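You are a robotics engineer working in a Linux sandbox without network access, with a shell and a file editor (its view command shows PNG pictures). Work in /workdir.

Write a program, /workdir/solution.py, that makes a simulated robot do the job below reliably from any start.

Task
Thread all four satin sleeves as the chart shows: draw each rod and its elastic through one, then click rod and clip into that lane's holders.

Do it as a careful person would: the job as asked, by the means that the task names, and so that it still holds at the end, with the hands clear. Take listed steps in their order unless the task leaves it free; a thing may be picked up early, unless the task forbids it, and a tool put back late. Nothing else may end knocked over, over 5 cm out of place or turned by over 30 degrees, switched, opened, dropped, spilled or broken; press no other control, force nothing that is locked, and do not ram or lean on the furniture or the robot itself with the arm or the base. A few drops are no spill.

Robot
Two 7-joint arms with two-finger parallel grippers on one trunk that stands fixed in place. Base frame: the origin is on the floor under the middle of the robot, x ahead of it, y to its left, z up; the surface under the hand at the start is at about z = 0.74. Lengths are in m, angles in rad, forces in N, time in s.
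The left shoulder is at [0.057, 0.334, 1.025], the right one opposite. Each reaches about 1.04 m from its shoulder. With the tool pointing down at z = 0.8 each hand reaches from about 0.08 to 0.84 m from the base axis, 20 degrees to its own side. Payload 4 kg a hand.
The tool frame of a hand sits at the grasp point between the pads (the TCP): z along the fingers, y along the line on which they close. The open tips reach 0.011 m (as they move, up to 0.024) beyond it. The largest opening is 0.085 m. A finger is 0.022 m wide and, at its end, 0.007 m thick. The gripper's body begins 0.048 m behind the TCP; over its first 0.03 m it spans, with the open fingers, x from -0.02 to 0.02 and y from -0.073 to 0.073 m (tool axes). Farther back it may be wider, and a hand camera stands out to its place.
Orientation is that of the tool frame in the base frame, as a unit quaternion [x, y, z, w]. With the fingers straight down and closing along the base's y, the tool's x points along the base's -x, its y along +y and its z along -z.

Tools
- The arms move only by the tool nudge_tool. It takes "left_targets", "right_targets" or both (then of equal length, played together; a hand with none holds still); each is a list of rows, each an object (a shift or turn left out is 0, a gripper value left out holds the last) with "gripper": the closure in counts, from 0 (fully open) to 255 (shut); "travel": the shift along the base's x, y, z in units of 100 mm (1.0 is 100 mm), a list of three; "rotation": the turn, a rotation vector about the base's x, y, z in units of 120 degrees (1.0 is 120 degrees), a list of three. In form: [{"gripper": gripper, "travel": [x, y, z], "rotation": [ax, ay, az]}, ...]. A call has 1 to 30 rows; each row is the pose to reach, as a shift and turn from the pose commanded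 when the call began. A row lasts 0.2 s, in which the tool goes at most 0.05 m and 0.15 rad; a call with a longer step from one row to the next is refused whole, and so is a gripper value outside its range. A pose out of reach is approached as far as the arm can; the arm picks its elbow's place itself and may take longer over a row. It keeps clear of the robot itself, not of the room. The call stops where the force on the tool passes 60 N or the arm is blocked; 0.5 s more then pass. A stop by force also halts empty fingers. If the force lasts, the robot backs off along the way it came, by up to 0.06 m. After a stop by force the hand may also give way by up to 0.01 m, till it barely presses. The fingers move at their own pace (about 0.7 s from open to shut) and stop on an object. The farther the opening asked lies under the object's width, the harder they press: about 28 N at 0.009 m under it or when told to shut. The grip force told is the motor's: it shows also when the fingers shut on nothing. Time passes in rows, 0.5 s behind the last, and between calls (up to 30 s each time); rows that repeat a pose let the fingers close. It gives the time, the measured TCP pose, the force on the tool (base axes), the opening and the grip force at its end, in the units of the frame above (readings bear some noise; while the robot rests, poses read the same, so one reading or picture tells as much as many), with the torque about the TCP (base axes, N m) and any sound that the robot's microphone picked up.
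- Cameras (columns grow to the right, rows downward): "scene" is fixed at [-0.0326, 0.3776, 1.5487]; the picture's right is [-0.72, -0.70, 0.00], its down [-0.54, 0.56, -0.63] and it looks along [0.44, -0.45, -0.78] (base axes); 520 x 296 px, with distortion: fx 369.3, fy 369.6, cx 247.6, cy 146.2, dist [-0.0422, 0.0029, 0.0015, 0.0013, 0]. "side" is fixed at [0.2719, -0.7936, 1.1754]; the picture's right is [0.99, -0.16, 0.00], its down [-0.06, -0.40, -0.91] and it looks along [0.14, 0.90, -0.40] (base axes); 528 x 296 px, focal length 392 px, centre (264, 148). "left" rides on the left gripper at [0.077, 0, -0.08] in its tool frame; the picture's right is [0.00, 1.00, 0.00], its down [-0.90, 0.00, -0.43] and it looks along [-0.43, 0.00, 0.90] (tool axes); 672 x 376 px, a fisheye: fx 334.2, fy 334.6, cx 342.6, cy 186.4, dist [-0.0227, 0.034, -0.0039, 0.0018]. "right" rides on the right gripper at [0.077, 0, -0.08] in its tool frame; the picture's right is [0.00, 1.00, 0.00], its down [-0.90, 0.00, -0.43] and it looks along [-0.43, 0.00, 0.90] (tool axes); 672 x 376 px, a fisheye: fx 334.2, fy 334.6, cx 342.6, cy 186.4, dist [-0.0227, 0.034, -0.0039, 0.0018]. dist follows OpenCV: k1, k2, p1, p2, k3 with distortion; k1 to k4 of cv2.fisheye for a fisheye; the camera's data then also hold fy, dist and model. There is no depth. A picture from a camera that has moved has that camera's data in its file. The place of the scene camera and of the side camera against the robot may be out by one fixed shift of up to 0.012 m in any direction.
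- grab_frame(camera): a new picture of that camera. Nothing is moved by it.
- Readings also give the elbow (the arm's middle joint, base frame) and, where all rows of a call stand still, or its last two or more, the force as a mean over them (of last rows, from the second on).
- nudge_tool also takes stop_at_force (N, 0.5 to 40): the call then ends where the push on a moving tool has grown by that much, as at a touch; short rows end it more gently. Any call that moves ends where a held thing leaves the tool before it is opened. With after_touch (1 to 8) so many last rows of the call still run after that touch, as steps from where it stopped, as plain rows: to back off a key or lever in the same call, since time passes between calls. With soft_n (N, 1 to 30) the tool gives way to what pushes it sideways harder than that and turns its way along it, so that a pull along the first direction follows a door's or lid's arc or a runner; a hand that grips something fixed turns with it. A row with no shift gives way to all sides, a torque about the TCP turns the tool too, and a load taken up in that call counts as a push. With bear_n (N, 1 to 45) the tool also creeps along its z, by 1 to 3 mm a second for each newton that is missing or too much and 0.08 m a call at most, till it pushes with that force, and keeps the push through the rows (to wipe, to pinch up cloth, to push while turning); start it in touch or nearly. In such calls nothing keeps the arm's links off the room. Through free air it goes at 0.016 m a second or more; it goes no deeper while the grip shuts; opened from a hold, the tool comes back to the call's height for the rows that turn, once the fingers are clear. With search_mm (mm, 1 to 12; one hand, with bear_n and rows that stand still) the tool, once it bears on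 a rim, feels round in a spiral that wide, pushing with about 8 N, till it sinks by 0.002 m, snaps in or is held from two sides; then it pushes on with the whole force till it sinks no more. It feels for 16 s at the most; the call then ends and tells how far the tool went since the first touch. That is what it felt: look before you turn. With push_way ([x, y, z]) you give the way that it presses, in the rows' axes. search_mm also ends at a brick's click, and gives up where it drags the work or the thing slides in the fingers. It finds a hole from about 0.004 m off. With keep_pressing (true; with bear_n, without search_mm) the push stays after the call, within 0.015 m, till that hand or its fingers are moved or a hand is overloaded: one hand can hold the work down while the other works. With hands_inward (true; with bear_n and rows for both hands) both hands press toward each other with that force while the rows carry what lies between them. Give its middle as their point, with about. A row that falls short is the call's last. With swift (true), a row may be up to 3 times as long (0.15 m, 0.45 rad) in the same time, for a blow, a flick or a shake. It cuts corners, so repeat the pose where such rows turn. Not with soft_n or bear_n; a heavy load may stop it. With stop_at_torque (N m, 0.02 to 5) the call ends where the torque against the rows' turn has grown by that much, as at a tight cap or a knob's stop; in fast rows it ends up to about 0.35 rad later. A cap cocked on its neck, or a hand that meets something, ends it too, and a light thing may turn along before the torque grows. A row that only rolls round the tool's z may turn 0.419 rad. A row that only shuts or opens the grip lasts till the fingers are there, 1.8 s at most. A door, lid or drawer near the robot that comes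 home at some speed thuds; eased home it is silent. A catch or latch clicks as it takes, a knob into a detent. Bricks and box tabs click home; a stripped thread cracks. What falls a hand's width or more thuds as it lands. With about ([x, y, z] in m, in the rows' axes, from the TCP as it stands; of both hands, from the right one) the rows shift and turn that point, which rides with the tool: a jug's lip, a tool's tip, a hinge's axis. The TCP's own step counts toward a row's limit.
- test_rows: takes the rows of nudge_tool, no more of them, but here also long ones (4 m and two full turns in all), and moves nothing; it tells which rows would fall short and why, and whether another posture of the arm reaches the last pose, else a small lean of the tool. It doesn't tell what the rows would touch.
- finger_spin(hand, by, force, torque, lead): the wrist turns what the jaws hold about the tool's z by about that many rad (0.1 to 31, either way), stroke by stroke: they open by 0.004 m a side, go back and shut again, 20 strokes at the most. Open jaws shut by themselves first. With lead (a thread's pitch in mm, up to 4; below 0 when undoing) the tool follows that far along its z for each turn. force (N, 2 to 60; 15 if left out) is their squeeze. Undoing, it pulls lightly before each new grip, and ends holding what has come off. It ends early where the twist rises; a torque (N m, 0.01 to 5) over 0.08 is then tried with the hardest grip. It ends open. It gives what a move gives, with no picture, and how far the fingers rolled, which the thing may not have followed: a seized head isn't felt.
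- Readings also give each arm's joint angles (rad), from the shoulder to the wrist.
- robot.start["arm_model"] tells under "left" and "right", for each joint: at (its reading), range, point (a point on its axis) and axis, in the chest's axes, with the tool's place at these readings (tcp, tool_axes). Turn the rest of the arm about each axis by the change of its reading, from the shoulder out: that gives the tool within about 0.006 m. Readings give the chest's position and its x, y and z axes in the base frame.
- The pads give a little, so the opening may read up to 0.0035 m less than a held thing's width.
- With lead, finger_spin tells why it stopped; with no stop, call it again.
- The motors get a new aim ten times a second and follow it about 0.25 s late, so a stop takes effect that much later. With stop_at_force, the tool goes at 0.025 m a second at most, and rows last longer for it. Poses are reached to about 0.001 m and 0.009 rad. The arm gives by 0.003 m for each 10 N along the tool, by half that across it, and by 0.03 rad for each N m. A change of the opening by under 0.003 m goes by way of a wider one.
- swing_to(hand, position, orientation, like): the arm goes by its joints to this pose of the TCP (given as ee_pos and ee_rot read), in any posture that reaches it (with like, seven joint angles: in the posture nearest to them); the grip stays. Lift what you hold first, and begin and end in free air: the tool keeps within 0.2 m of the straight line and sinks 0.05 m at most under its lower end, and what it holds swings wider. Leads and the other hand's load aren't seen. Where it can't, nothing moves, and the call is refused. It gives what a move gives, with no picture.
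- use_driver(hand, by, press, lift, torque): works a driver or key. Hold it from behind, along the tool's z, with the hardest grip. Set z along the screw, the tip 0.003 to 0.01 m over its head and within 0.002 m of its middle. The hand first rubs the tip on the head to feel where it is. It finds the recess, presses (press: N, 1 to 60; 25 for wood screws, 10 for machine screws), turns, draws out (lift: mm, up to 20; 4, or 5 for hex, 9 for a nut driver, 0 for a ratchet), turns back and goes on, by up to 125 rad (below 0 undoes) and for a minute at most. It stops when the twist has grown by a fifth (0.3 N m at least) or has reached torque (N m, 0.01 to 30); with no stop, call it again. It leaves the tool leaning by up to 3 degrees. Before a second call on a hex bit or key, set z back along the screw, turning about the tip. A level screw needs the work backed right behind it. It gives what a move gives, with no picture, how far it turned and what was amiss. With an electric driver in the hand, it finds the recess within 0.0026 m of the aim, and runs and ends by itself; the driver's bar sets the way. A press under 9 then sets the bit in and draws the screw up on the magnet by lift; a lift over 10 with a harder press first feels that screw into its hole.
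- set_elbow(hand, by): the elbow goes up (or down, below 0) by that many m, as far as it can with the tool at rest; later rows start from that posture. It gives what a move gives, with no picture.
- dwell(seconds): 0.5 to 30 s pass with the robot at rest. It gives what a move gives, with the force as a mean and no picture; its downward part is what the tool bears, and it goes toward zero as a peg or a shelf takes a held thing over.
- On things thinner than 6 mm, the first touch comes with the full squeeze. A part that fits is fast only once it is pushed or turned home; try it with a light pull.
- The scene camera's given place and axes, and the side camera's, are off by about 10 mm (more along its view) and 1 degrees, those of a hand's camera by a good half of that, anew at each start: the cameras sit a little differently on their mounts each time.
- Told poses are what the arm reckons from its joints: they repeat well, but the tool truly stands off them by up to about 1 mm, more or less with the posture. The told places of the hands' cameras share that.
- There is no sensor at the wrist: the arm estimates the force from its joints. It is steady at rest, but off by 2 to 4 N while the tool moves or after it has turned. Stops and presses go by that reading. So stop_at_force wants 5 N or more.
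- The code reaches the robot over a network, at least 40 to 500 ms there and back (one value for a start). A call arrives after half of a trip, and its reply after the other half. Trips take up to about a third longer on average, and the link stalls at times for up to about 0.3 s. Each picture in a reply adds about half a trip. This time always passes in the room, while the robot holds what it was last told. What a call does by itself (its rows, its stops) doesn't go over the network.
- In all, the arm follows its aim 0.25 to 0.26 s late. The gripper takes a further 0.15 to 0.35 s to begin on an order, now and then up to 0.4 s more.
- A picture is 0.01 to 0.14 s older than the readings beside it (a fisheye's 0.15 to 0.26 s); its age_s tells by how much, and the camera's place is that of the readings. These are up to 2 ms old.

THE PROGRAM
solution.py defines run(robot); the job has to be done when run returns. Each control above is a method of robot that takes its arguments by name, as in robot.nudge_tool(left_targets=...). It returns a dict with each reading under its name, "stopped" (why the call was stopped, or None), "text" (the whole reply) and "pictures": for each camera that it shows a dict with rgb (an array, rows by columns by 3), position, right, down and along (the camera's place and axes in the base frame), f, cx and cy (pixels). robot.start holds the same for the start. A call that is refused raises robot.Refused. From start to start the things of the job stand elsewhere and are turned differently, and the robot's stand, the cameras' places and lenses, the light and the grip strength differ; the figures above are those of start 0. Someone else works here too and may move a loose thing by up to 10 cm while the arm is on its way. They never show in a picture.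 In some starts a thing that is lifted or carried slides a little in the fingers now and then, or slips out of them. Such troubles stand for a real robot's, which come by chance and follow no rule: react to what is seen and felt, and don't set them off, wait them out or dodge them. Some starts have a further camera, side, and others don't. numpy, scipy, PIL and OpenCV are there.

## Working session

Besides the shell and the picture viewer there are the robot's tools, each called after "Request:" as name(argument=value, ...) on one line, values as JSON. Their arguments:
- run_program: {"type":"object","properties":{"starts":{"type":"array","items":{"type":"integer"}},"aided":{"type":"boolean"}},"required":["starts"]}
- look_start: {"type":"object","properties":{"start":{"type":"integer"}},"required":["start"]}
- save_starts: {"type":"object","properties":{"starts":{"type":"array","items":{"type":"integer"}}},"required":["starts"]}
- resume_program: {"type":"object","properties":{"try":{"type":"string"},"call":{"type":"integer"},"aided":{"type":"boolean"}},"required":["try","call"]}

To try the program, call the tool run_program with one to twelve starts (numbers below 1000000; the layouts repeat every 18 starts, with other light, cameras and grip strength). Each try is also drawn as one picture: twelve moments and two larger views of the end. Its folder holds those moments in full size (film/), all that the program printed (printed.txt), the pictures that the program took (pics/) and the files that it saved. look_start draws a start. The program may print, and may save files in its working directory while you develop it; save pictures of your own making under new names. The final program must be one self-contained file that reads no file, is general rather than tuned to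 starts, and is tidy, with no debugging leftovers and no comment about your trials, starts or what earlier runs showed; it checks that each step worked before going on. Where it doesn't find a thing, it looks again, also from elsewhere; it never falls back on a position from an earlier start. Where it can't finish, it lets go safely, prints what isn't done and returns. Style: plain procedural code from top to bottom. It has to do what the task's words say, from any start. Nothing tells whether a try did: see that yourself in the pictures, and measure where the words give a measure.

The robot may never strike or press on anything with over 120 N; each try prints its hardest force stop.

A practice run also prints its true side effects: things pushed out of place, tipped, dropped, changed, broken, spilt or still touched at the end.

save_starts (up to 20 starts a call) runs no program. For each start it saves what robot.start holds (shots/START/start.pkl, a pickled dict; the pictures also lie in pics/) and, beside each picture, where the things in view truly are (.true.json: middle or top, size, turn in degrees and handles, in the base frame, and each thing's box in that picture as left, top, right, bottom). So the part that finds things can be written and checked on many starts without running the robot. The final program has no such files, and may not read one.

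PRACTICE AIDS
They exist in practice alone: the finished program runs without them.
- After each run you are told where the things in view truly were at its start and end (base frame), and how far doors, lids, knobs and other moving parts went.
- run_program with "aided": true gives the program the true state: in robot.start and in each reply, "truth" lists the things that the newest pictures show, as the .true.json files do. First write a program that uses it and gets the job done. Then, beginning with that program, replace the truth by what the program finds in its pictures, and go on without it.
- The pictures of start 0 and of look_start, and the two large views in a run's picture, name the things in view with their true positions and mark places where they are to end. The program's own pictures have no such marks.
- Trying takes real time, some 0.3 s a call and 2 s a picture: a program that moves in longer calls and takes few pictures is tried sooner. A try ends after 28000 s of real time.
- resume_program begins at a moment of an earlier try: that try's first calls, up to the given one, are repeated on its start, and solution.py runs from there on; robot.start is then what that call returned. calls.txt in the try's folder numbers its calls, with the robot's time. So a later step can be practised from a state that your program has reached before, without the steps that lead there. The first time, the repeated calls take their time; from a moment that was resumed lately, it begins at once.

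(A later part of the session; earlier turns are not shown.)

```bash
cd /workdir && cat src/d_clip.py src/e_rod.py
```

```text
# ---------------------------------------------------------------- the clips: model and fit
# The clip frame has its origin under the middle of the mouth: a runs back toward the handles,
# b across the clip and c up from the base. The base is the one long face that shows no wires.

CLIP_CORNERS = np.array([[a, b, c] for a, c in ((0, 0), (0.024, 0), (0.0185, 0.0195), (0, 0.004))
                         for b in (-0.0205, 0.0205)])
CLIP_MIDDLE = np.array([0.0135, 0, 0.0069])
CLIP_FLIP = Rotation.from_rotvec(np.pi * unit(np.array([21.25, 0, 7.75]))).as_matrix()
CLIP_FACES = np.unique(ConvexHull(CLIP_CORNERS).equations.round(6), axis=0)
CLIP_TOUCH = np.abs(CLIP_CORNERS @ CLIP_FACES[:, :3].T + CLIP_FACES[:, 3]) < 1e-5
CLIP_EDGES = np.array([(i, j, *np.flatnonzero(CLIP_TOUCH[i] & CLIP_TOUCH[j])) for i in range(8) for j in range(i)
                       if np.count_nonzero(CLIP_TOUCH[i] & CLIP_TOUCH[j]) == 2])
PATCH_STEP, PATCH_HALF = 0.0004, 200
RANDOM = np.random.default_rng(0)


def wire_points(bends, count):
    """Evenly spaced points on both legs of a handle, from its bends in mm."""
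    bends = np.array(bends) / 1000
    run = np.concatenate([[0], np.cumsum(np.linalg.norm(np.diff(bends, axis=0), axis=1))])
    leg = np.stack([np.interp((np.arange(count) + 0.5) / count * run[-1], run, column) for column in bends.T], 1)
    return np.vstack([leg, leg * [1, -1, 1]])


CLIP_WIRES = np.vstack([
    wire_points([(0.6, 8, 6), (23, 2.8, 26), (31, 6.5, 33), (36, 5.5, 37.3), (38.5, 0, 39.3)], 14),
    wire_points([(25, 3.7, 1), (30.5, 2.8, 1), (41.5, 6.5, 1), (48, 5.5, 1), (51, 0, 1)], 7)])


def make_patch(view, target):
    """An undistorted cut-out round a place, with maps of what is dark and of what is a bright wire."""
    along = unit(target - view["place"])
    right = unit(np.cross(view["axes"][:, 1], along))
    axes = np.stack([right, np.cross(along, right), along], 1)
    steps = np.arange(-PATCH_HALF, PATCH_HALF + 1) * PATCH_STEP
    pixels = project(view, target + steps[None, :, None] * axes[:, 0] + steps[:, None, None] * axes[:, 1])
    log, free = sample(view["log"], pixels), (sample(view["free"], pixels) > 0.99).astype(np.float32)
    bright, cord = log.max(2), sample(view["cord"], pixels)
    level = np.percentile(bright[free > 0], 65) if free.any() else 0.0
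    dark = np.clip((level - cv2.morphologyEx(bright, cv2.MORPH_OPEN, disc(5)) - 0.2) / 1.1, 0, 1).astype(np.float32)
    ridge = cv2.morphologyEx(log[..., 1], cv2.MORPH_TOPHAT, disc(5))
    wire = np.clip((ridge - 0.04) / (0.22 + 0.6 * dark), 0, 1) * (1 - cv2.dilate(cord, disc(2)))
    maps = {blur: np.dstack([cv2.GaussianBlur(dark, (0, 0), blur),
                             cv2.GaussianBlur(cv2.dilate(wire, disc(blur - 1)), (0, 0), blur), free])
            for blur in (1, 2, 4, 6)}
    return {"place": view["place"], "axes": axes, "maps": maps, "log": log,
            "focal": np.linalg.norm(target - view["place"]) / PATCH_STEP}


def patch_pixels(patch, turns, middles, points):
    """Where points of the clip fall in a patch, for many poses of the clip."""
    local = (points - CLIP_MIDDLE).astype(np.float32) @ (turns.transpose(0, 2, 1) @ patch["axes"]).astype(np.float32)
    local += ((middles - patch["place"]) @ patch["axes"]).astype(np.float32)[:, None]
    return local[..., :2] * (np.float32(patch["focal"]) / local[..., 2:]) + PATCH_HALF


def clip_scores(patches, turns, middles, blur):
    """For many poses, how well the body's outline and the wires match, each from about 0 to 1."""
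    sums = np.zeros((4, len(turns)))
    for patch in patches:
        eye = np.einsum("nij,ni->nj", turns, patch["place"] - middles) + CLIP_MIDDLE
        above = eye @ CLIP_FACES[:, :3].T + CLIP_FACES[:, 3]
        corners = patch_pixels(patch, turns, middles, CLIP_CORNERS)
        first, run = corners[:, CLIP_EDGES[:, 0]], corners[:, CLIP_EDGES[:, 1]] - corners[:, CLIP_EDGES[:, 0]]
        length = np.hypot(run[..., 0], run[..., 1]) + 1e-6
        normals = run[..., ::-1] * np.float32([1, -1])
        normals *= (np.sign(((first - corners.mean(1, keepdims=True)) * normals).sum(2)) * (1 + blur) / length)[..., None]
        points = first[:, :, None] + run[:, :, None] * np.float32([[0.14], [0.38], [0.62], [0.86]])
        inner, outer = (sample(patch["maps"][blur], points + side * normals[:, :, None]) for side in (-1, 1))
        on_outline = above[:, CLIP_EDGES[:, 2]] * above[:, CLIP_EDGES[:, 3]] < 0
        weights = (length * on_outline)[..., None] * inner[..., 2] * outer[..., 2]
        sums[0] += (weights * np.tanh((inner[..., 0] - outer[..., 0]) / 0.35)).sum((1, 2))
        sums[1] += weights.sum((1, 2))

        clear = (CLIP_WIRES @ CLIP_FACES[:, :3].T + CLIP_FACES[:, 3]).astype(np.float32)
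        slope = above.astype(np.float32)[:, None] - clear + 1e-9
        crossing = -clear / slope
        hidden = np.where(slope < 0, crossing, 0).max(2) < np.where(slope > 0, crossing, 1).min(2)
        wires = sample(patch["maps"][blur], patch_pixels(patch, turns, middles, CLIP_WIRES))
        weights = ~hidden * wires[..., 2]
        sums[2] += (weights * (wires[..., 1] - 0.3)).sum(1)
        sums[3] += wires[..., 2].sum(1)
    return sums[0] / (sums[1] + 200), sums[2] / (sums[3] + 10) / 0.55


def rest_heights(turns):
    """How high the middle of a clip lies over what it rests on."""
    return -(turns[:, 2] @ (np.vstack([CLIP_CORNERS, CLIP_WIRES]) - CLIP_MIDDLE).T).min(1)


def refine_clip(patches, turns, middles, stages, floor=None):
    """Improve poses by random steps that get finer, keeping fewer and fewer of the best."""
    def match(blur):
        afloat = 0 if floor is None else np.abs(middles[:, 2] - rest_heights(turns) - floor)
        return sum(clip_scores(patches, turns, middles, blur)) - 12 * np.clip(afloat - 0.003, 0, 0.025)

    for keep, flip, tries, blur, spread in stages:
        best = np.argsort(-match(blur))[:keep]
        turns, middles = turns[best], middles[best]
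        if flip:
            turns, middles = np.vstack([turns, turns @ CLIP_FLIP]), np.vstack([middles, middles])
        for _ in range(4):
            noise = RANDOM.normal(size=(len(turns), tries, 6)) * RANDOM.uniform(0.2, 1, (len(turns), tries, 1)) * spread
            noise[:, 0] = 0
            noise = noise.reshape(-1, 6)
            turns = Rotation.from_rotvec(noise[:, :3] * 60).as_matrix() @ np.repeat(turns, tries, 0)
            middles = np.repeat(middles, tries, 0) + noise[:, 3:]
            scores = match(blur).reshape(-1, tries)
            best = scores.argmax(1) + tries * np.arange(len(scores))
            turns, middles = turns[best], middles[best]
    best = match(1).argmax()
    outline_match, wire_match = clip_scores(patches, turns, middles, 1)
    return SimpleNamespace(axes=turns[best], middle=middles[best], origin=middles[best] - turns[best] @ CLIP_MIDDLE,
                           outline=outline_match[best], wires=wire_match[best])


FINE_STAGES = ((10, True, 40, 2, 0.0012), (4, False, 100, 1, 0.0006), (2, False, 150, 1, 0.0003))


def clip_turns(pitches, count):
    """Random orientations of a clip that lies with its mouth raised by about one of these angles (degrees)."""
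    angles = np.stack([RANDOM.uniform(0, 360, count), RANDOM.choice(pitches, count), np.zeros(count)], 1)
    return Rotation.from_euler("ZYX", angles + RANDOM.normal(size=(count, 3)) * 5, degrees=True).as_matrix()


def fit_clip(views, sights, floor):
    """The pose of the clip whose body lies on these lines of sight, given as (camera's place, point)."""
    turns = np.vstack([clip_turns([0, 108, -139], 1500), Rotation.random(3500, random_state=RANDOM).as_matrix()])
    places, points = np.array(sights)[RANDOM.integers(len(sights), size=len(turns))].transpose(1, 0, 2)
    heights = floor + rest_heights(turns) + RANDOM.exponential(0.002, len(turns))
    middles = places + (points - places) * ((heights - places[:, 2]) / (points - places)[:, 2])[:, None]
    patches = [make_patch(view, middles.mean(0)) for view in views]
    stages = ((250, False, 10, 6, 0.004), (40, True, 25, 4, 0.0025)) + FINE_STAGES
    return refine_clip(patches, turns, middles, stages, floor)


def refit_clip(views, origin, axes):
    """The pose of a clip that is about where it is expected."""
    middle = origin + axes @ CLIP_MIDDLE
    patches = [make_patch(view, middle) for view in views]
    noise = RANDOM.normal(size=(600, 6)) * RANDOM.uniform(0, 1, (600, 1)) * 0.004
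    turns = Rotation.from_rotvec(noise[:, :3] * 60).as_matrix() @ axes
    stages = ((20, False, 30, 4, 0.002), (8, False, 60, 2, 0.0012)) + FINE_STAGES[1:]
    return refine_clip(patches, turns, middle + noise[:, 3:], stages)


def is_standing(clip):
    """Whether the clip stands on the ends of its handles, mouth up."""
    return clip.axes[2, 0] < -0.8


def is_clip(clip):
    return clip is not None and clip.outline > 0.15 and (clip.outline + clip.wires > 0.75 or clip.outline > 0.55)


# ---------------------------------------------------------------- plan views and the rods
# A rod is known by its two ends, the tail (with the eye and the elastic) and the nose.

PLAN_STEP, PLAN_HALF, PLAN_Z = 0.001, 400, TABLE_Z + BOARD_THICK + 0.004


def make_plan(view):
    """The view laid flat on the board's plane, with maps of thin metal, elastic and dark bodies."""
    if "plan" not in view:
        along = view["axes"][:, 2]
        middle = view["place"] + along * (PLAN_Z - view["place"][2]) / min(along[2], -0.5)
        steps = np.arange(-PLAN_HALF, PLAN_HALF + 1) * PLAN_STEP
        points = np.stack(np.meshgrid(middle[0] + steps, middle[1] + steps, [PLAN_Z]), -1)[:, :, 0]
        pixels = project(view, points)
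        sharp = np.linalg.norm(np.gradient(pixels, axis=0), axis=2) + np.linalg.norm(np.gradient(pixels, axis=1), axis=2)
        free = (sample(view["free"], pixels) > 0.99) & (sharp > 0.9)
        log, blue = sample(view["log"], pixels), sample(view["blue"], pixels)
        bright = log.mean(2)
        usual_bright = cv2.medianBlur(np.clip(bright * 70 - 140, 0, 255).astype(np.uint8), 19) / 70 + 2
        usual_blue = cv2.medianBlur(np.clip(blue * 100 + 128, 0, 255).astype(np.uint8), 19) / 100 - 1.28
        warm = np.clip(-usual_blue / 0.15 - 0.7, 0, 1)
        metal = warm * (blue - usual_blue - 0.05) / 0.3 + (1 - warm) * (np.abs(bright - usual_bright) - 0.02) / 0.16
        cord = sample(view["cord"], pixels)
        metal = np.clip(metal, 0, 1) * (1 - cv2.dilate(cord, disc(1))) * (1 - sample(view["painted"], pixels))
        level = np.percentile(log.max(2)[free], 60)
        shade = level - cv2.morphologyEx(log.max(2), cv2.MORPH_OPEN, disc(2))
        dark = (shade > 0.6) & (blue < 0.3) & (blue > np.where(shade > 0.9, -0.5, -0.3))
        dark = cv2.morphologyEx(dark.astype(np.uint8), cv2.MORPH_OPEN, disc(4))
        view["plan"] = SimpleNamespace(
            place=view["place"], middle=middle, points=points, dark=dark * free, cord=cord * free,
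            near_cord=cv2.dilate(cv2.GaussianBlur(cord, (0, 0), 1) * free, disc(7)).astype(np.float32),
            ground=np.dstack([usual_bright, usual_blue, free]).astype(np.float32),
            maps=np.dstack([cv2.GaussianBlur(metal, (0, 0), 1), cv2.GaussianBlur(cv2.dilate(cord, disc(1)), (0, 0), 1.5),
                            free]).astype(np.float32))
    return view["plan"]


def plan_pixels(plan, points):
    scale = (plan.place[2] - PLAN_Z) / (plan.place[2] - points[..., 2:])
    return (plan.place[:2] + (points[..., :2] - plan.place[:2]) * scale - plan.middle[:2]) / PLAN_STEP + PLAN_HALF


def rod_scores(plans, tails, ways):
    """For many rods, given by tail and direction, how well the shaft and how well the ends match."""
    across = unit(np.cross(ways, [0, 0, 1]))[:, None]
    sums = np.zeros((6, len(tails)))

    def read(image, plan, reaches, aside=0.0):
        return sample(image, plan_pixels(plan, tails[:, None] + ways[:, None] * reaches[:, None] + aside * across))

    shaft = np.linspace(0.012, ROD_LENGTH - 0.004, 16)
    for plan in plans:
        on, left, right = (read(plan.maps, plan, shaft, aside) for aside in (0, -0.007, 0.007))
        grounds = read(plan.ground, plan, shaft, -0.008) - read(plan.ground, plan, shaft, 0.008)
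        edge = np.clip(np.abs(grounds[..., :2]).sum(2) / 0.3 - 0.3, 0, 1)
        seen = on[..., 2] * left[..., 2] * right[..., 2]
        sums[0] += (seen * (on[..., 0] - 0.4 * (left[..., 0] + right[..., 0]) - 0.6 * edge - 0.2 * on[..., 1])).sum(1)
        sums[1] += seen.sum(1)
        tail = read(plan.maps, plan, np.array([-0.02, -0.012, -0.005, -0.002, 0.005, 0.01, 0.016]))
        ring = sum(read(plan.maps, plan, np.array([0.005]), aside)[:, 0, 0] for aside in (-0.003, 0.003))
        seen = tail[..., 2].min(1)
        sums[2] += seen * (tail[..., 1] @ [0, 0, 0.3, 0.5, -0.2, -0.2, -0.1] + 0.4 * ring
                           + tail[..., 0] @ [-0.3, -0.3, 0, 0, -0.6, 0.2, 0.3])
        sums[3] += seen
        nose = read(plan.maps, plan, ROD_LENGTH + np.array([-0.006, -0.002, 0.002, 0.006, 0.014, 0.022]))
        seen = nose[..., 2].min(1)
        sums[4] += seen * (nose[..., 0] @ [0.5, 0.5, -0.3, -0.3, -0.2, -0.2])
        sums[5] += seen
    return sums[0] / (sums[1] + 4), 0.6 * sums[2] / (sums[3] + 0.3) + 0.4 * sums[4] / (sums[5] + 0.3)


def rod_match(plans, tails, ways):
    shaft, ends = rod_scores(plans, tails, ways)
    tied = np.mean([sample(plan.near_cord, plan_pixels(plan, tails)) for plan in plans], 0)
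    return shaft + 0.4 * ends - 0.5 * np.abs(ways[:, 2]) - 0.15 * np.clip(1 - 2 * tied, 0, 1)


def refine_rod(plans, tails, ways):
    """The best rod near these guesses."""
    for stage, (keep, spread) in enumerate(((6, 0.004), (4, 0.003), (2, 0.002), (8, 0.002), (4, 0.002), (2, 0.001), (2, 0.0005))):
        if stage == 3:
            best = rod_match(plans, tails, ways).argmax()
            slid = tails[best] + np.arange(-0.06, 0.06, 0.002)[:, None] * ways[best]
            tails, ways = np.vstack([slid, slid + ways[best] * ROD_LENGTH]), np.repeat([ways[best], -ways[best]], len(slid), 0)
        best = np.argsort(-rod_match(plans, tails, ways))[:keep]
        noise = RANDOM.normal(size=(2, keep, 120, 3)) * RANDOM.uniform(0.1, 1, (keep, 120, 1)) * spread
        noise[:, :, 0] = 0
        middles = (tails + ways * ROD_LENGTH / 2)[best, None] + noise[0]
        ways = unit(ways[best, None] + noise[1] * 10).reshape(-1, 3)
        tails = middles.reshape(-1, 3) - ways * ROD_LENGTH / 2
    best = rod_match(plans, tails, ways).argmax()
    shaft, ends = rod_scores(plans, tails[best, None], ways[best, None])
    return SimpleNamespace(tail=tails[best], way=ways[best], nose=tails[best] + ways[best] * ROD_LENGTH,
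                           shaft=shaft[0], ends=ends[0])


def gap_to_rod(points, rod):
    """The level distance of points from a rod."""
    reach = np.clip((points - rod.tail) @ rod.way, 0, ROD_LENGTH)
    return np.linalg.norm((points - rod.tail - reach[..., None] * rod.way)[..., :2], axis=-1)


def find_rods(views):
    """All rods in the views, best match first. Each starts where an elastic does."""
    plans, guesses = [make_plan(view) for view in views], []
    angles = np.radians(np.arange(0, 360, 2.0))
    fan = np.stack([np.cos(angles), np.sin(angles), 0 * angles], 1)
    for plan in plans:
        near_metal = cv2.dilate(plan.maps[..., 0], disc(9)) > 0.5
        starts = plan.points[::2, ::2][((plan.cord > 0.5) & near_metal)[::2, ::2]]
        starts = starts[RANDOM.permutation(len(starts))[:1200]]
        tails, ways = np.repeat(starts, len(fan), 0), np.tile(fan, (len(starts), 1))
        quick = sample(plan.maps[..., 0].copy(), plan_pixels(plan, tails[:, None] + ways[:, None] * np.linspace(0.02, 0.14, 7)[:, None]))
        best = np.argsort(-quick.mean(1))[:8000]
        tails, ways = tails[best], ways[best]
        scores = rod_match([plan], tails, ways)
        while len(scores) and scores.max() > 0.35:
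            best = scores.argmax()
            guesses.append((scores[best], plan, tails[best], ways[best]))
            offsets = tails + ways * ROD_LENGTH / 2 - tails[best] - ways[best] * ROD_LENGTH / 2
            scores[(np.linalg.norm(offsets, axis=1) < 0.03) & (ways @ ways[best] > 0.97)] = 0
    rods = []
    for _, plan, tail, way in sorted(guesses, key=lambda guess: -guess[0])[:24]:
        heights = TABLE_Z + np.arange(0.0025, 0.04, 0.003)
        tails = plan.place + (tail - plan.place) * ((plan.place[2] - heights) / (plan.place[2] - PLAN_Z))[:, None]
        rods.append(refine_rod(plans, tails, np.tile(way, (len(tails), 1))))
    found = []
    for rod in sorted(rods, key=lambda rod: -rod.shaft - rod.ends):
        shaft = np.linspace(rod.tail, rod.nose, 10)
        if rod.shaft > 0.3 and rod.ends > 0.25 and all(np.mean(gap_to_rod(shaft, other) < 0.004) < 0.35 for other in found):
            found.append(rod)
    return found


def cord_on_rod(views, rod):
    """Whether an elastic lies across the rod's shaft."""
    shaft = rod.tail + np.arange(0.02, ROD_LENGTH - 0.004, 0.002)[:, None] * rod.way
    maps = np.array([sample(view["plan"].maps, plan_pixels(view["plan"], shaft)) for view in views])
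    return np.max((maps[..., 1] * maps[..., 2]).sum(0) / (maps[..., 2].sum(0) + 0.2)) > 0.55


def find_nose(views, jig, lane):
    """The rod that sticks out of the tube's far end, or None. A rod that is more than half out droops."""
    level = itertools.product(np.arange(0.017, 0.08, 0.0005), np.linspace(-0.06, 0.06, 7), [0], [0])
    drooping = itertools.product(np.arange(0.07, ROD_LENGTH, 0.001), np.linspace(-0.2, 0.2, 21), np.linspace(-0.3, -0.06, 7), (-0.004, 0, 0.004))
    lengths, sides, droops, offsets = np.array([*level, *drooping]).T
    ways = unit(np.stack([sides, -np.ones_like(sides), droops], 1)) @ turn_z(jig[3]).T
    noses = to_base(jig, np.outer(offsets, [1, 0, 0]) + [LANE_U[lane], TUBE_END_V, TUBE_REST_W]) + ways * lengths[:, None]
    shafts = noses[:, None] - ways[:, None] * (np.linspace(0.05, 0.8, 8) * lengths[:, None])[..., None]
    tips = noses[:, None] + ways[:, None] * np.array([-0.004, -0.0015, 0.0015, 0.004])[:, None]
    scores = np.zeros(len(noses))
    for view in views:
        plan = make_plan(view)
        scores += sample(plan.maps, plan_pixels(plan, shafts))[..., 0].mean(1) / len(views)
        scores += sample(plan.maps, plan_pixels(plan, tips))[..., 0] @ [0.5, 0.5, -0.5, -0.5] / len(views)
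    best = (scores - 0.7 * np.abs(sides) - (noses[:, 2] < jig[2])).argmax()
    if scores[best] < 0.85:
        return None
    return SimpleNamespace(nose=noses[best], way=ways[best], tail=noses[best] - ways[best] * ROD_LENGTH, shaft=scores[best])


def find_drawn_rod(views, jig, lane):
    """The rod that has been drawn out of the lane's tube, wherever its elastic lets it lie, or None."""
    middles = RANDOM.uniform((-0.05, -0.22, ROD_RADIUS), (0.05, -0.09, HOLDER_TOP_W), (30000, 3)) + [LANE_U[lane], 0, 0]
    ways = unit(RANDOM.normal((0, -1, 0), (0.25, 0, 0.08), middles.shape))
    rod = refine_rod([make_plan(view) for view in views], to_base(jig, middles - ways * ROD_LENGTH / 2), ways @ turn_z(jig[3]).T)
    (tail_u, tail_v, _), (_, nose_v, _) = to_jig(jig, [rod.tail, rod.nose])
    return rod if rod.shaft > 0.3 and abs(tail_u - LANE_U[lane]) < 0.05 and nose_v < tail_v < TUBE_END_V + 0.01 else None


def dark_points(view, jig):
    """The places in the plan that show a dark body, but for the chart's foot."""
    plan = make_plan(view)
    points = plan.points[plan.dark > 0]
    u, v, _ = to_jig(jig, points).T
    return points[(u < BOARD_HALF[0] - 0.004) | (v > 0.3)]


def floor_under(jig, place):
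    """The height of the board or of the table under a place."""
    return jig[2] if np.all(np.abs(to_jig(jig, place)[:2]) < BOARD_HALF + 0.012) else TABLE_Z


def find_clip(views, jig, near, within, others):
    """The clip whose dark body is nearest to a place, or None. Bodies at the other places come last."""
    spots = [dark_points(view, jig) for view in views]
    spots = [view["place"] + (points - view["place"]) * (view["place"][2] - near[2]) / (view["place"][2] - PLAN_Z)
             for view, points in zip(views, spots)]
    points = np.vstack(spots)
    costs = np.linalg.norm(points - near, axis=1)
    if len(others):
        costs += 0.08 * (cKDTree(others[:, :2]).query(points[:, :2])[0] < 0.012)
    for _ in range(3):
        if not len(points) or costs.min() > within:
            break
        sights = []
        for view, seen in zip(views, spots):
            spot = points[costs.argmin()]
            if len(seen) and np.linalg.norm(seen - spot, axis=1).min() < 0.025:
                for _ in range(5):
                    spot = seen[np.linalg.norm(seen - spot, axis=1) < 0.03].mean(0)
                sights.append((view["place"], spot))
        clip = fit_clip(views, sights, floor_under(jig, sights[0][1]))
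        if is_clip(clip) or clip.outline > 0.33:
            return clip
        costs[np.linalg.norm(points - points[costs.argmin()], axis=1) < 0.04] = np.inf
    return None
```

```bash
cd /workdir && cat src/h_survey.py src/i_feed.py; cat dev/lg.sh dev/trace.py dev/lib.py dev/ed.py
```

```text
# ---------------------------------------------------------------- knowing where the jig stands

LOOK_OUTS = ({"left": (0.33, 0.22, 1.08), "right": (0.33, -0.2, 1.08)},
             {"left": (0.42, 0.10, 1.12), "right": (0.42, -0.34, 1.12)},
             {"left": (0.32, 0.36, 1.12), "right": (0.32, -0.08, 1.12)})
CALIBRATION_POSES = ({"left": ((-0.03, 0.30, 0.22), 180), "right": ((-0.02, -0.2, 0.18), -180)},
                     {"left": ((0.0, 0.22, 0.2), 30), "right": ((0.0, -0.22, 0.18), -30)},
                     {"left": ((0.0, 0.16, 0.27), 90), "right": ((0.0, -0.2, 0.25), -90)},
                     {"left": ((0.0, 0.13, 0.11), 90), "right": ((0.0, -0.18, 0.11), -90)})
PARKING = {"left": (0.0, 0.28, 0.18), "right": (0.0, -0.29, 0.15)}


def locate_jig(cell):
    """Find the jig from high above, wherever it stands. Returns the views that showed it."""
    for places in LOOK_OUTS:
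        for hand in HANDS:
            move(cell, {hand: shifted(cell.pose[hand], [0, 0, max(0, 0.97 - cell.pose[hand][2])])})
        move(cell, {hand: np.array([*places[hand], near_angle(0, cell.pose[hand][3]), 0, 0]) for hand in HANDS}, hold=2)
        for hand in HANDS:
            take_posture(cell, hand)
        move(cell, dict(cell.pose))
        views = [look(cell, hand) for hand in HANDS]
        jig = find_jig(views)
        if jig is not None:
            jig, errors, share = fit_jig(views, jig, cell.errors, (12, 6, 3), True)
            if share > 0.5 and abs(jig[2] - TABLE_Z - BOARD_THICK) < 0.003:
                cell.jig = jig
                return views, errors
    raise Mishap("the jig isn't to be seen")


def calibrate(cell):
    """Find the jig, and from several views of it how the hand cameras sit and what tint they have."""
    views, cell.errors = locate_jig(cell)
    for poses in CALIBRATION_POSES:
        go(cell, {hand: over(cell, hand, place, np.radians(yaw)) for hand, (place, yaw) in poses.items()}, hold=2)
        for hand in HANDS:
            raise_elbow(cell, hand)
        views += [look(cell, hand) for hand in HANDS]
    jig, errors, share = fit_jig(views, cell.jig, {hand: np.zeros(6) for hand in HANDS}, (6, 3, 2), True)
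    if share < 0.7:
        raise Mishap("the views of the jig don't agree")
    cell.jig, cell.errors = jig, errors
    cell.tint = {view["hand"]: camera_tint(view, jig) for view in views}


def check_jig(cell, views):
    """Refresh the jig's pose from views of it; it is loose, and may have been shifted."""
    jig, _, share = fit_jig(views, cell.jig, cell.errors, (6, 3, 2), False)
    if share < 0.45:
        cell.jig_lost = True
        raise Mishap("the jig has moved")
    cell.jig = jig


def park(cell, hand):
    travel(cell, hand, over(cell, hand, PARKING[hand]), 0.085)


# ---------------------------------------------------------------- step 1: the rod goes into the tube
# A held rod's frame has its origin at the tail and its first axis toward the nose.

ROD_SEARCH = (((0.07, 0.12, 0.19), (-0.06, 0.17, 0.19)),
              ((-0.05, 0.36, 0.19), (0.07, 0.42, 0.19)),
              ((0.08, 0.27, 0.15), (-0.08, 0.26, 0.15), (0.0, 0.02, 0.2), (0.0, 0.54, 0.19)))
HANG_W, TOUCH_W = 0.345, 0.288       # heights of the rod's tail at which its clip hangs clear and touches down
PUSH_END_V = TUBE_MOUTH_V + 0.014    # how near to the tube the fingers come
FED_TAIL_V = PUSH_END_V + 0.028
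LONGEST_REACH = 0.06                 # a rod that is held farther from its tail can't be pushed half way in


def rod_axes(way):
    across = unit(np.cross([0, 0, 1], way))
    return np.stack([way, across, np.cross(way, across)], 1)


def level_axes(cell, roll, dip=0.0):
    """The axes of a rod that lies along the lanes, rolled about its length and with its tail dipped."""
    return Rotation.from_euler("xyz", [roll, -dip, cell.jig[3] - np.pi / 2]).as_matrix()


def rod_pose(cell, hand, tail):
    """The pose that holds the rod level along the lanes, with its tail at a place in the jig frame.

    The tool rolls about the rod as far as the arm's reach and the chart make it.
    """
    poses = [carrying(cell.grip[hand], hand, to_base(cell.jig, tail), level_axes(cell, roll)) for roll in np.linspace(-0.5, 0.5, 41)]
    return min(poses, key=lambda pose: abs(overreach(hand, pose)) + 3 * max(0, 0.006 - chart_gap(cell.jig, pose))
               + 0.03 * np.hypot(*pose[4:]))


def yaw_along(hand, rod):
    """The yaw at which the fingers close across a rod, with the camera toward the rod's longer part if it can be."""
    way = -rod.way if hand == "left" else rod.way
    return fitting_yaw(hand, rod.tail, np.arctan2(way[1], way[0]))


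def choose_rod(cell, lane):
    """Look over the loose end for the rods that are left. Returns the best to take, all of them and the views."""
    views, rods = [], []
    for places in ROD_SEARCH:
        views += look_from(cell, "left", [over(cell, "left", place) for place in places], 0.085)
        if len(views) == len(places):
            check_jig(cell, views)
        rods = [rod for rod in find_rods(views) if to_jig(cell.jig, rod.tail)[1] > TUBE_END_V]
        if len(rods) >= len(LANE_U) - len(cell.clipped_lanes) or (rods and len(views) >= 4):
            break
    if not rods:
        raise Mishap("no loose rod is to be seen")

    def drawback(rod):
        middle = to_jig(cell.jig, (rod.tail + rod.nose) / 2)
        at_home = np.linalg.norm(middle[:2] - [LANE_U[lane], np.mean(CRADLE_V)]) < 0.02
        cradled = abs(middle[2] - CRADLE_SEAT_W) < 0.006 and abs(middle[1] - np.mean(CRADLE_V)) < 0.02
        shunned = sum(gap_to_rod(place, rod) < 0.01 for place in cell.failed_grips)
        return 2 * cord_on_rod(views, rod) + (0 if at_home else 1 if cradled else 0.6) + 0.5 * shunned - rod.shaft - rod.ends

    return min(rods, key=drawback), rods, views


def inspect_rod(cell, hand, rod):
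    """Measure a rod from close by. Returns it with the views."""
    across = rod_axes(rod.way)[:, 1]
    yaw = yaw_along(hand, rod)
    middle = (rod.tail + rod.nose) / 2 + np.array([np.cos(yaw), np.sin(yaw), 0]) * 0.005
    poses = [upright(cell, hand, np.array([*(middle + side * across)[:2], cell.jig[2] + 0.12]), yaw) for side in (-0.04, 0.04)]
    views = look_from(cell, hand, sorted(poses, key=lambda pose: np.linalg.norm(pose[:3] - cell.pose[hand][:3])), 0.085)
    rod = refine_rod([make_plan(view) for view in views], rod.tail[None], rod.way[None])
    if rod.shaft < 0.3 or rod.ends < 0.2:
        cell.failed_grips.append(middle)
        raise Mishap("the rod isn't where it was seen")
    return rod, views


def clear_reach(cell, views, rod, reaches):
    """Of these distances from the tail, the first at which the fingertips have the most room."""
    axes = rod_axes(rod.way)
    along, aside = np.meshgrid(np.linspace(-0.012, 0.012, 9), np.array([-15, -12, -9, -6, 6, 9, 12, 15]) / 1000)
    footprint = np.stack([along.ravel(), aside.ravel(), 0 * along.ravel()], 1) @ axes.T
    fixtures = to_base(cell.jig, np.vstack([CRADLES, TRAYS]))
    costs = []
    for number, reach in enumerate(reaches):
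        place = rod.tail + reach * rod.way
        maps = np.array([sample(view["plan"].maps, plan_pixels(view["plan"], place + footprint)) for view in views])
        blocked = np.all(np.abs((fixtures - place) @ axes)[:, :2] < [0.016, 0.02], axis=1).any()
        shunned = sum(np.linalg.norm(place - failed) < 0.007 for failed in cell.failed_grips)
        costs.append(maps[..., :2].max(2).min(0).mean() + 0.01 * number + 0.15 * shunned + 0.5 * blocked + 0.3 * (reach > LONGEST_REACH))
    return reaches[int(np.argmin(costs))]


def grip_rod(cell, hand, rod, reach, opening=0.02):
    """Grip a rod at this distance from its tail."""
    place = rod.tail + reach * rod.way
    floor = floor_under(cell.jig, place)
    lying = place[2] - floor < 0.009
    if lying:
        place[2] = floor + ROD_RADIUS
    pose = upright(cell, hand, place, yaw_along(hand, rod), 0.0215 if lying else 0.0157)
    back = -orientation(pose).apply([0, 0, 1])
    travel(cell, hand, shifted(pose, [0, 0, 0.07]), opening)
    go(cell, {hand: shifted(pose, back * 0.035)}, hold=1)
    if not rod_is_there(look(cell, hand), cell.jig, rod, place):
        raise Mishap("the rod has been moved")
    cell.failed_grips.append(place)
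    stop = move(cell, {hand: shifted(pose, -back * (0.004 if lying else 0))}, step=0.004, stop_at_force=7)
    short = (cell.pose[hand][:3] - pose[:3]) @ back
    if stop and short > 0.003 + 0.015 * np.hypot(*pose[4:]):
        raise Mishap("the fingers met something beside the rod")
    if lying:
        move(cell, {hand: shifted(pose, back * max(short + 0.0003, -0.001))})
    if not 0.003 < set_fingers(cell, hand, 0) < 0.0065:
        raise Mishap("the fingers didn't close on the rod alone")
    cell.failed_grips.pop()
    way = unit(rod.way * [1, 1, 0 if lying and abs(rod.way[2]) < 0.05 else 1])
    closing = orientation(cell.pose[hand]).apply([0, 1, 0])
    level = unit(closing * [1, 1, 0])
    way = unit(way - level * (way @ level))
    cell.grip[hand] = grip_on(cell.pose[hand], place - reach * way, rod_axes(way))


def rod_is_there(view, jig, rod, place):
    """Whether the view shows the rod's shaft, on that side of the tubes where the place is."""
    plan = make_plan(view)
    shaft = np.linspace(rod.tail, rod.nose, 50)
    v = to_jig(jig, shaft)[:, 1]
    shaft = shaft[v > TUBE_MOUTH_V + 0.005 if to_jig(jig, place)[1] > 0 else v < TUBE_END_V - 0.003]
    shaft = shaft[:, None] + np.array([-0.002, 0, 0.002])[:, None] * rod_axes(rod.way)[:, 1]
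    maps = sample(plan.maps, plan_pixels(plan, shaft))
    seen = (maps[..., 2].min(1) > 0.99) & (sample(view["painted"], project(view, shaft)).max(1) < 0.01)
    return seen.sum() < 4 or maps[seen, :, 0].max(1).mean() > 0.3


def landing_place(cell, lane):
    """A place on the open part of the board where the clip can be set down and tipped toward the tubes."""
    points = to_jig(cell.jig, np.vstack([cell.other_clips, cell.other_rods]))[:, :2]
    clutter = cKDTree(np.vstack([points[(points[:, 1] > 0.22) & (np.abs(points[:, 0]) < BOARD_HALF[0])], [[1, 1]]]))

    def room(place):
        track = np.stack([np.full(8, place[0]), place[1] + np.linspace(-0.06, 0.015, 8)], 1)
        return min(clutter.query(track)[0].min(), 0.07) - 0.05 * abs(place[0] - LANE_U[lane]) - 0.3 * abs(place[1] - 0.32)

    return max(itertools.product(np.arange(0.09, max(-0.095, 0.3 - cell.jig[0]), -0.01), (0.29, 0.305, 0.32)), key=room)


def glide(cell, hand, goal, seconds):
    """Move for a whole number of seconds, which is the period of the hanging clip's swing."""
    start = cell.pose[hand]
    seconds = max(seconds, int(np.ceil(np.linalg.norm((goal - start)[3:]) / 0.6)), int(np.ceil(np.linalg.norm((goal - start)[:3]) / 0.15)))
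    follow(cell, {hand: list(np.linspace(start, goal, 5 * seconds + 1)[1:])})


def land_clip(cell, u, v):
    """Hang the clip from the held rod, free of the others, and lay it down with its elastic toward the tubes."""
    glide(cell, "left", rod_pose(cell, "left", (u, v, 0.17)), 2)
    glide(cell, "left", rod_pose(cell, "left", (u, v, HANG_W)), 4)
    act(cell, cell.robot.dwell, seconds=2)
    glide(cell, "left", rod_pose(cell, "left", (u, v, TOUCH_W)), 2)
    arc = [(0.237 * np.sin(angle), TOUCH_W - 0.239 + 0.237 * np.cos(angle)) for angle in np.radians(np.linspace(5, 45, 8))]
    steps = arc + list(np.linspace(arc[-1], (0.24, 0.13), 5)[1:])
    follow(cell, {"left": [rod_pose(cell, "left", (u, v - back, w)) for back, w in steps]})
    cell.clip_place = to_base(cell.jig, (u, v - 0.04, 0.01))


def push_rod_on(cell, lane, stroke, tilt=0.0):
    """Take the rod by what sticks out of the tube's mouth, and push it on by the stroke. Tells whether it was there.

    The tilt raises the tail of a rod that droops.
    """
    start, end = (upright(cell, "left", to_base(cell.jig, (LANE_U[lane], v, TUBE_REST_W)), cell.jig[3] + WORK_YAW["left"], 0.0145)
                  for v in (PUSH_END_V + stroke, PUSH_END_V))
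    travel(cell, "left", shifted(start, [0, 0, 0.04]), 0.018)
    go(cell, {"left": start}, step=0.01, stop_at_force=7)
    there = 0.004 < set_fingers(cell, "left", 0) < 0.0065
    if there:
        move(cell, {"left": end + np.array([0, 0, 0.06, 0, 1, 0]) * tilt}, step=0.005, stop_at_force=7)
    let_go(cell, "left", 0.016)
    return there


def feed_again(cell, lane):
    """Push a rod that is not far enough in the tube on, stroke by stroke. Tells whether there was one."""
    strokes = 0
    while strokes < 4 and push_rod_on(cell, lane, 0.022, 0.09):
        strokes += 1
    rise(cell, "left")
    return strokes > 0


def push_rod_in(cell, lane):
    """Push the held rod into the tube, taking it again farther back till its nose is out at the far end."""
    u = LANE_U[lane]
    start_v = TUBE_MOUTH_V + ROD_LENGTH + 0.015
    end_v = PUSH_END_V + abs(cell.grip["left"].place @ cell.grip["left"].axes[:, 0])
    travel(cell, "left", rod_pose(cell, "left", (u, start_v, 0.09)), step=0.025)
    go(cell, {"left": rod_pose(cell, "left", (u, start_v, TUBE_W))}, step=0.01, stop_at_force=7)
    stop = move(cell, {"left": rod_pose(cell, "left", (u, end_v, TUBE_W))}, step=0.005, stop_at_force=7)
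    if stop and holds_on(cell, "left"):
        move(cell, {"left": rod_pose(cell, "left", (u, start_v + 0.015, TUBE_W))}, step=0.01)
        raise Mishap("the rod doesn't go into the tube")
    cell.stage = "fed"
    if stop:
        raise Mishap(stop)
    go(cell, {"left": rod_pose(cell, "left", (u, end_v, TUBE_REST_W + 0.001))})
    let_go(cell, "left", 0.013)
    if end_v > FED_TAIL_V + 0.003:
        push_rod_on(cell, lane, end_v - FED_TAIL_V)
    rise(cell, "left")


def feed_rod(cell, lane):
    """Take a loose rod, bring its clip to a clear place and push the rod into the lane's tube."""
    park(cell, "right")
    rod, rods, views = choose_rod(cell, lane)
    cell.other_clips = np.vstack([dark_points(view, cell.jig)[::9] for view in views])
    cell.other_rods = np.reshape([np.linspace(other.tail, other.nose, 20) for other in rods if other is not rod], (-1, 3))
    rod, views = inspect_rod(cell, "left", rod)
    cradled = abs(to_jig(cell.jig, rod.tail)[2] - CRADLE_SEAT_W) < 0.005
    reaches = (0.045, 0.05, 0.055) if cradled else (0.045, 0.037, 0.052, 0.028, 0.057, 0.02)
    reach = clear_reach(cell, views, rod, reaches + (0.075, 0.09, 0.105, 0.12))
    grip_rod(cell, "left", rod, reach)
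    rise(cell, "left")
    if reach > LONGEST_REACH:
        raise Mishap("the rod has to be laid down and taken nearer to its tail")
    land_clip(cell, *landing_place(cell, lane))
    push_rod_in(cell, lane)
#!/bin/bash
# lg.sh run [start] [from-pattern] [lines] : condensed log
for f in /workdir/runs/$1_start${2:-*}/log.txt; do echo "== $f"; grep -v '^   \. [0-9]' $f | grep -v '\. view\|cord_on_rod\|find_rods\|clear_reach\|landing_place\|fit_jig\|^> grip_rod\|^> land_clip\|^> push_rod\|^> recover' | sed -n "/${3:-.}/,\$p" | head -${4:-200} | cut -c1-${W:-140}; done


# ---- development tracing (not part of the final program)
import pickle, time, builtins, functools
_play = play
_log = open('log.txt', 'w')
def say(*a):
    builtins.print(*a, file=_log, flush=True)
def print(*a):
    say('PRINT', *a); builtins.print(*a)
TRACE = {'n': 0, 'cell': None, 'truth': None}
def _things(reply):
    t = reply.get('truth'); return t['things'] if isinstance(t, dict) else t
def mm(p): return (np.asarray(p) * 1000).round(1).tolist()
def J(p): return mm(to_jig(TRACE['cell'].jig, p))
def play(cell, paths, openings=None, **options):
    TRACE['cell'] = cell
    out = _play(cell, paths, openings, **options)
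    o = cell.reading
    extra = [l for l in o['text'].split('\n') if not l.startswith(('left_', 'right_', 'chest', 'time_s')) and 'allow a turn' not in l and 'so far' not in l and not l.startswith('stopped')]
    for h in paths:
        p = np.array(o[h + '_ee_pos'])
        say('   .', o['time_s'], h[0], J(p) if cell.jig is not None else p, np.degrees(cell.pose[h][3:]).round(0).tolist(), 'F', o[h + '_ft_force'], 'w', o[h + '_width'], 'e', round(to_jig(cell.jig, o[h + '_elbow'])[1], 2) if cell.jig is not None else 0, out or '', extra or '')
    return out
def look(cell, hand):
    reply = cell.robot.grab_frame(camera=hand)
    view = mount(make_view(reply["pictures"][hand], hand, cell.reading), cell.errors[hand])
    view['truth'] = _things(reply); view['id'] = TRACE['n']
    if view['truth']: TRACE['truth'] = view['truth']
    d = {k: v for k, v in view.items() if k not in ('log', 'free')}; d['jig'] = cell.jig; d['errors'] = cell.errors; d['time'] = cell.reading['time_s']; d['tint'] = cell.tint[hand]
    pickle.dump(d, open('v%03d.pkl' % TRACE['n'], 'wb'))
    say('   . view', TRACE['n'], hand)
    TRACE['n'] += 1
    view["free"] = free_mask(view)
    return view if cell.jig is None else mark_colours(view, cell.jig, cell.tint[hand])
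def _near(name, p):
    T = [t for t in TRACE['truth'] or [] if t['name'] == name]
    return min(T, key=lambda t: np.linalg.norm(np.array(t['centre']) - p)) if T else None
def _show(x):
    if isinstance(x, (list, tuple)): return '[' + ', '.join(s for s in map(_show, x) if s) + ']'
    if isinstance(x, dict): return ''
    if isinstance(x, SimpleNamespace) and hasattr(x, 'nose'):
        c = (x.tail + x.nose) / 2; t = _near('jig rod', c)
        s = 'rod %s>%s %.2f %.2f' % (J(x.tail), J(x.nose), x.shaft, getattr(x, 'ends', 0))
        return s + (' err %s yaw %.1f' % (mm(c - t['centre']), near_angle(np.arctan2(x.way[1], x.way[0]) - np.radians(t['yaw']), 0) * 57.3) if t else '')
    if isinstance(x, SimpleNamespace) and hasattr(x, 'tail_v'):
        t = _near('jig rod', to_base(TRACE['cell'].jig, (to_jig(TRACE['cell'].jig, TRACE['cell'].pose['right'][:3])[0] + 0.025, HOLDER_V, 0.018)))
        return 'eye off %.1f roll %.0f %s' % ((x.tail_v - SEATED_TAIL_V) * 1000, x.flats * 45, x.scores.round(2)) + (' true %s off %.1f tilt %s' % (J(t['centre']), J(t['centre'])[1] + 175.5, t['tilt']) if t else '')
    if isinstance(x, SimpleNamespace) and hasattr(x, 'wires'):
        c = x.origin + x.axes @ [0.0255, 0, 0.0195]; t = _near('stop clip', c)
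        s = 'clip %s yaw %.0f tilt %.0f sc %.2f %.2f' % (J(x.origin), np.degrees(np.arctan2(-x.axes[1, 0], -x.axes[0, 0])), np.degrees(np.arccos(x.axes[2, 2])), x.outline, x.wires)
        return s + (' err %s true %s %s' % (mm(c - t['centre']), t['yaw'], t['tilt']) if t else '')
    return str(np.round(x, 4).tolist()) if isinstance(x, (float, np.ndarray, np.floating)) else str(x)
def _wrap(name, show):
    f = globals()[name]
    def g(*a, **k):
        if not show: say('>', name, *[_show(x) for x in a[1:] if isinstance(x, (int, float, tuple))])
        out = f(*a, **k)
        if show: say('  =', name, _show(out if name != 'fit_jig' else (mm(out[0]), out[2])))
        return out
    globals()[name] = g
for _n in ('find_rods', 'inspect_rod', 'fit_clip', 'refit_clip', 'find_nose', 'find_drawn_rod', 'landing_place', 'clear_place', 'clear_reach', 'fit_jig', 'cord_on_rod', 'find_eye'): _wrap(_n, True)
for _n in ('feed_rod', 'grip_rod', 'land_clip', 'push_clip_over', 'turn_clip', 'push_rod_on', 'feed_again', 'push_rod_in', 'take_clip', 'take_nose', 'draw_through', 'lay_rod', 'roll_rod', 'press_rod', 'press_clip', 'recover'): _wrap(_n, False)
import glob,pickle,json,time,sys,os
for _f in sorted(glob.glob('/workdir/src/[a-y]_*.py')):
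    exec(compile(open(_f).read(),_f,'exec'))
def save(f,im): cv2.imwrite(f,np.ascontiguousarray(im[:,:,::-1]) if im.ndim==3 else im)
def tile(ims,cols):
    H=max(i.shape[0] for i in ims);W=max(i.shape[1] for i in ims)
    ims=[cv2.copyMakeBorder(i,0,H-i.shape[0]+2,0,W-i.shape[1]+2,0) for i in ims]
    while len(ims)%cols: ims.append(np.zeros_like(ims[0]))
    return np.vstack([np.hstack(ims[i:i+cols]) for i in range(0,len(ims),cols)])
def label(im,t):
    im=np.ascontiguousarray(im); cv2.putText(im,str(t),(4,18),0,0.6,(255,0,0),2); return im
def load(r,i,cal=None):
    v=pickle.load(open(f'{r}/v{i:03d}.pkl','rb'))
    v['log']=np.log(cv2.GaussianBlur(v["rgb"].astype(np.float32), (0, 0), 0.7) + 8)
    if cal is not None: mount(v,cal[v['hand']])
    v['free']=free_mask(v)
    if v.get('jig') is not None: mark_colours(v,v['jig'],v.get('tint',-0.08))
    return v
SURVEY={s:(f'runs/011_start{s}' if s in (1,3,5,6,10,13,16,17) else f'runs/009_start{s}' if s in (2,8,14) else f'runs/010_start{s}') for s in range(18)}
def survey(s,ids=range(23)):
    r=SURVEY[s]
    if not os.path.exists(r+'/cal.pk'):
        V=[load(r,i) for i in range(9)]
        for v in V: mount(v,np.zeros(6))
        j=find_jig(V[:2]); z={h:np.zeros(6) for h in HANDS}
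        j1,e,sh1=fit_jig(V[:2],j,z,(12,6,3),True); j2,e,sh=fit_jig(V,j1,e,(6,3,2),True)
        pickle.dump((j2,e),open(r+'/cal.pk','wb'))
    j,e=pickle.load(open(r+'/cal.pk','rb'))
    T=json.load(open(f'shots/{s}/pics/000_scene.true.json'))['things']
    tint=camera_tint(load(r,6,e),j); V=[load(r,i,e) for i in ids]
    for v in V: mark_colours(v,j,tint)
    return j,V,T
def mosaic(j,V,ur=(-0.22,0.25),vr=(0.03,0.47),step=0.0008):
    U,W=np.meshgrid(np.arange(*ur,step),np.arange(*vr,step),indexing='ij')
    H=np.where((abs(U)<0.167)&(abs(W)<0.36),0.002,-0.010)
    P=to_base(j,np.stack([U,W,H],-1)); best=np.zeros(U.shape); out=np.zeros(U.shape+(3,),np.uint8)
    for v in V:
        px=project(v,P); d=P-v['place']; q=sample(v['free'],px)*(-d[...,2])/np.linalg.norm(d,axis=-1)**3
        m=q>best; best[m]=q[m]; out[m]=sample(v['rgb'],px)[m]
    return out
def crop(v,P,r=60,sc=2,im=None):
    c=project(v,np.asarray(P,float)); im=v['rgb'] if im is None else im
    M=np.array([[sc,0,sc*(r-c[0])],[0,sc,sc*(r-c[1])]],float)
    return cv2.warpAffine(im,M,(2*r*sc,2*r*sc),flags=cv2.INTER_CUBIC),M
import re
def sub(f, a, b):
    s = open(f).read(); assert s.count(a) == 1, (f, a, s.count(a)); open(f, 'w').write(s.replace(a, b))
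def subdef(f, name, new):
    s = open(f).read(); m = re.search(r'^def %s\(.*?(?=^\n\n|\Z)' % name, s, re.S | re.M); assert m, name
    new = new.strip('\n') + '\n' if new.strip() else ''
    open(f, 'w').write(s[:m.start()] + new + s[m.end() + (0 if new else 2):])
A, B, C, D, E, F, G, H, I, J = ('/workdir/src/' + n + '.py' for n in 'a_head b_camera c_jig d_clip e_rod f_eye g_motion h_survey i_feed j_finish'.split())
```

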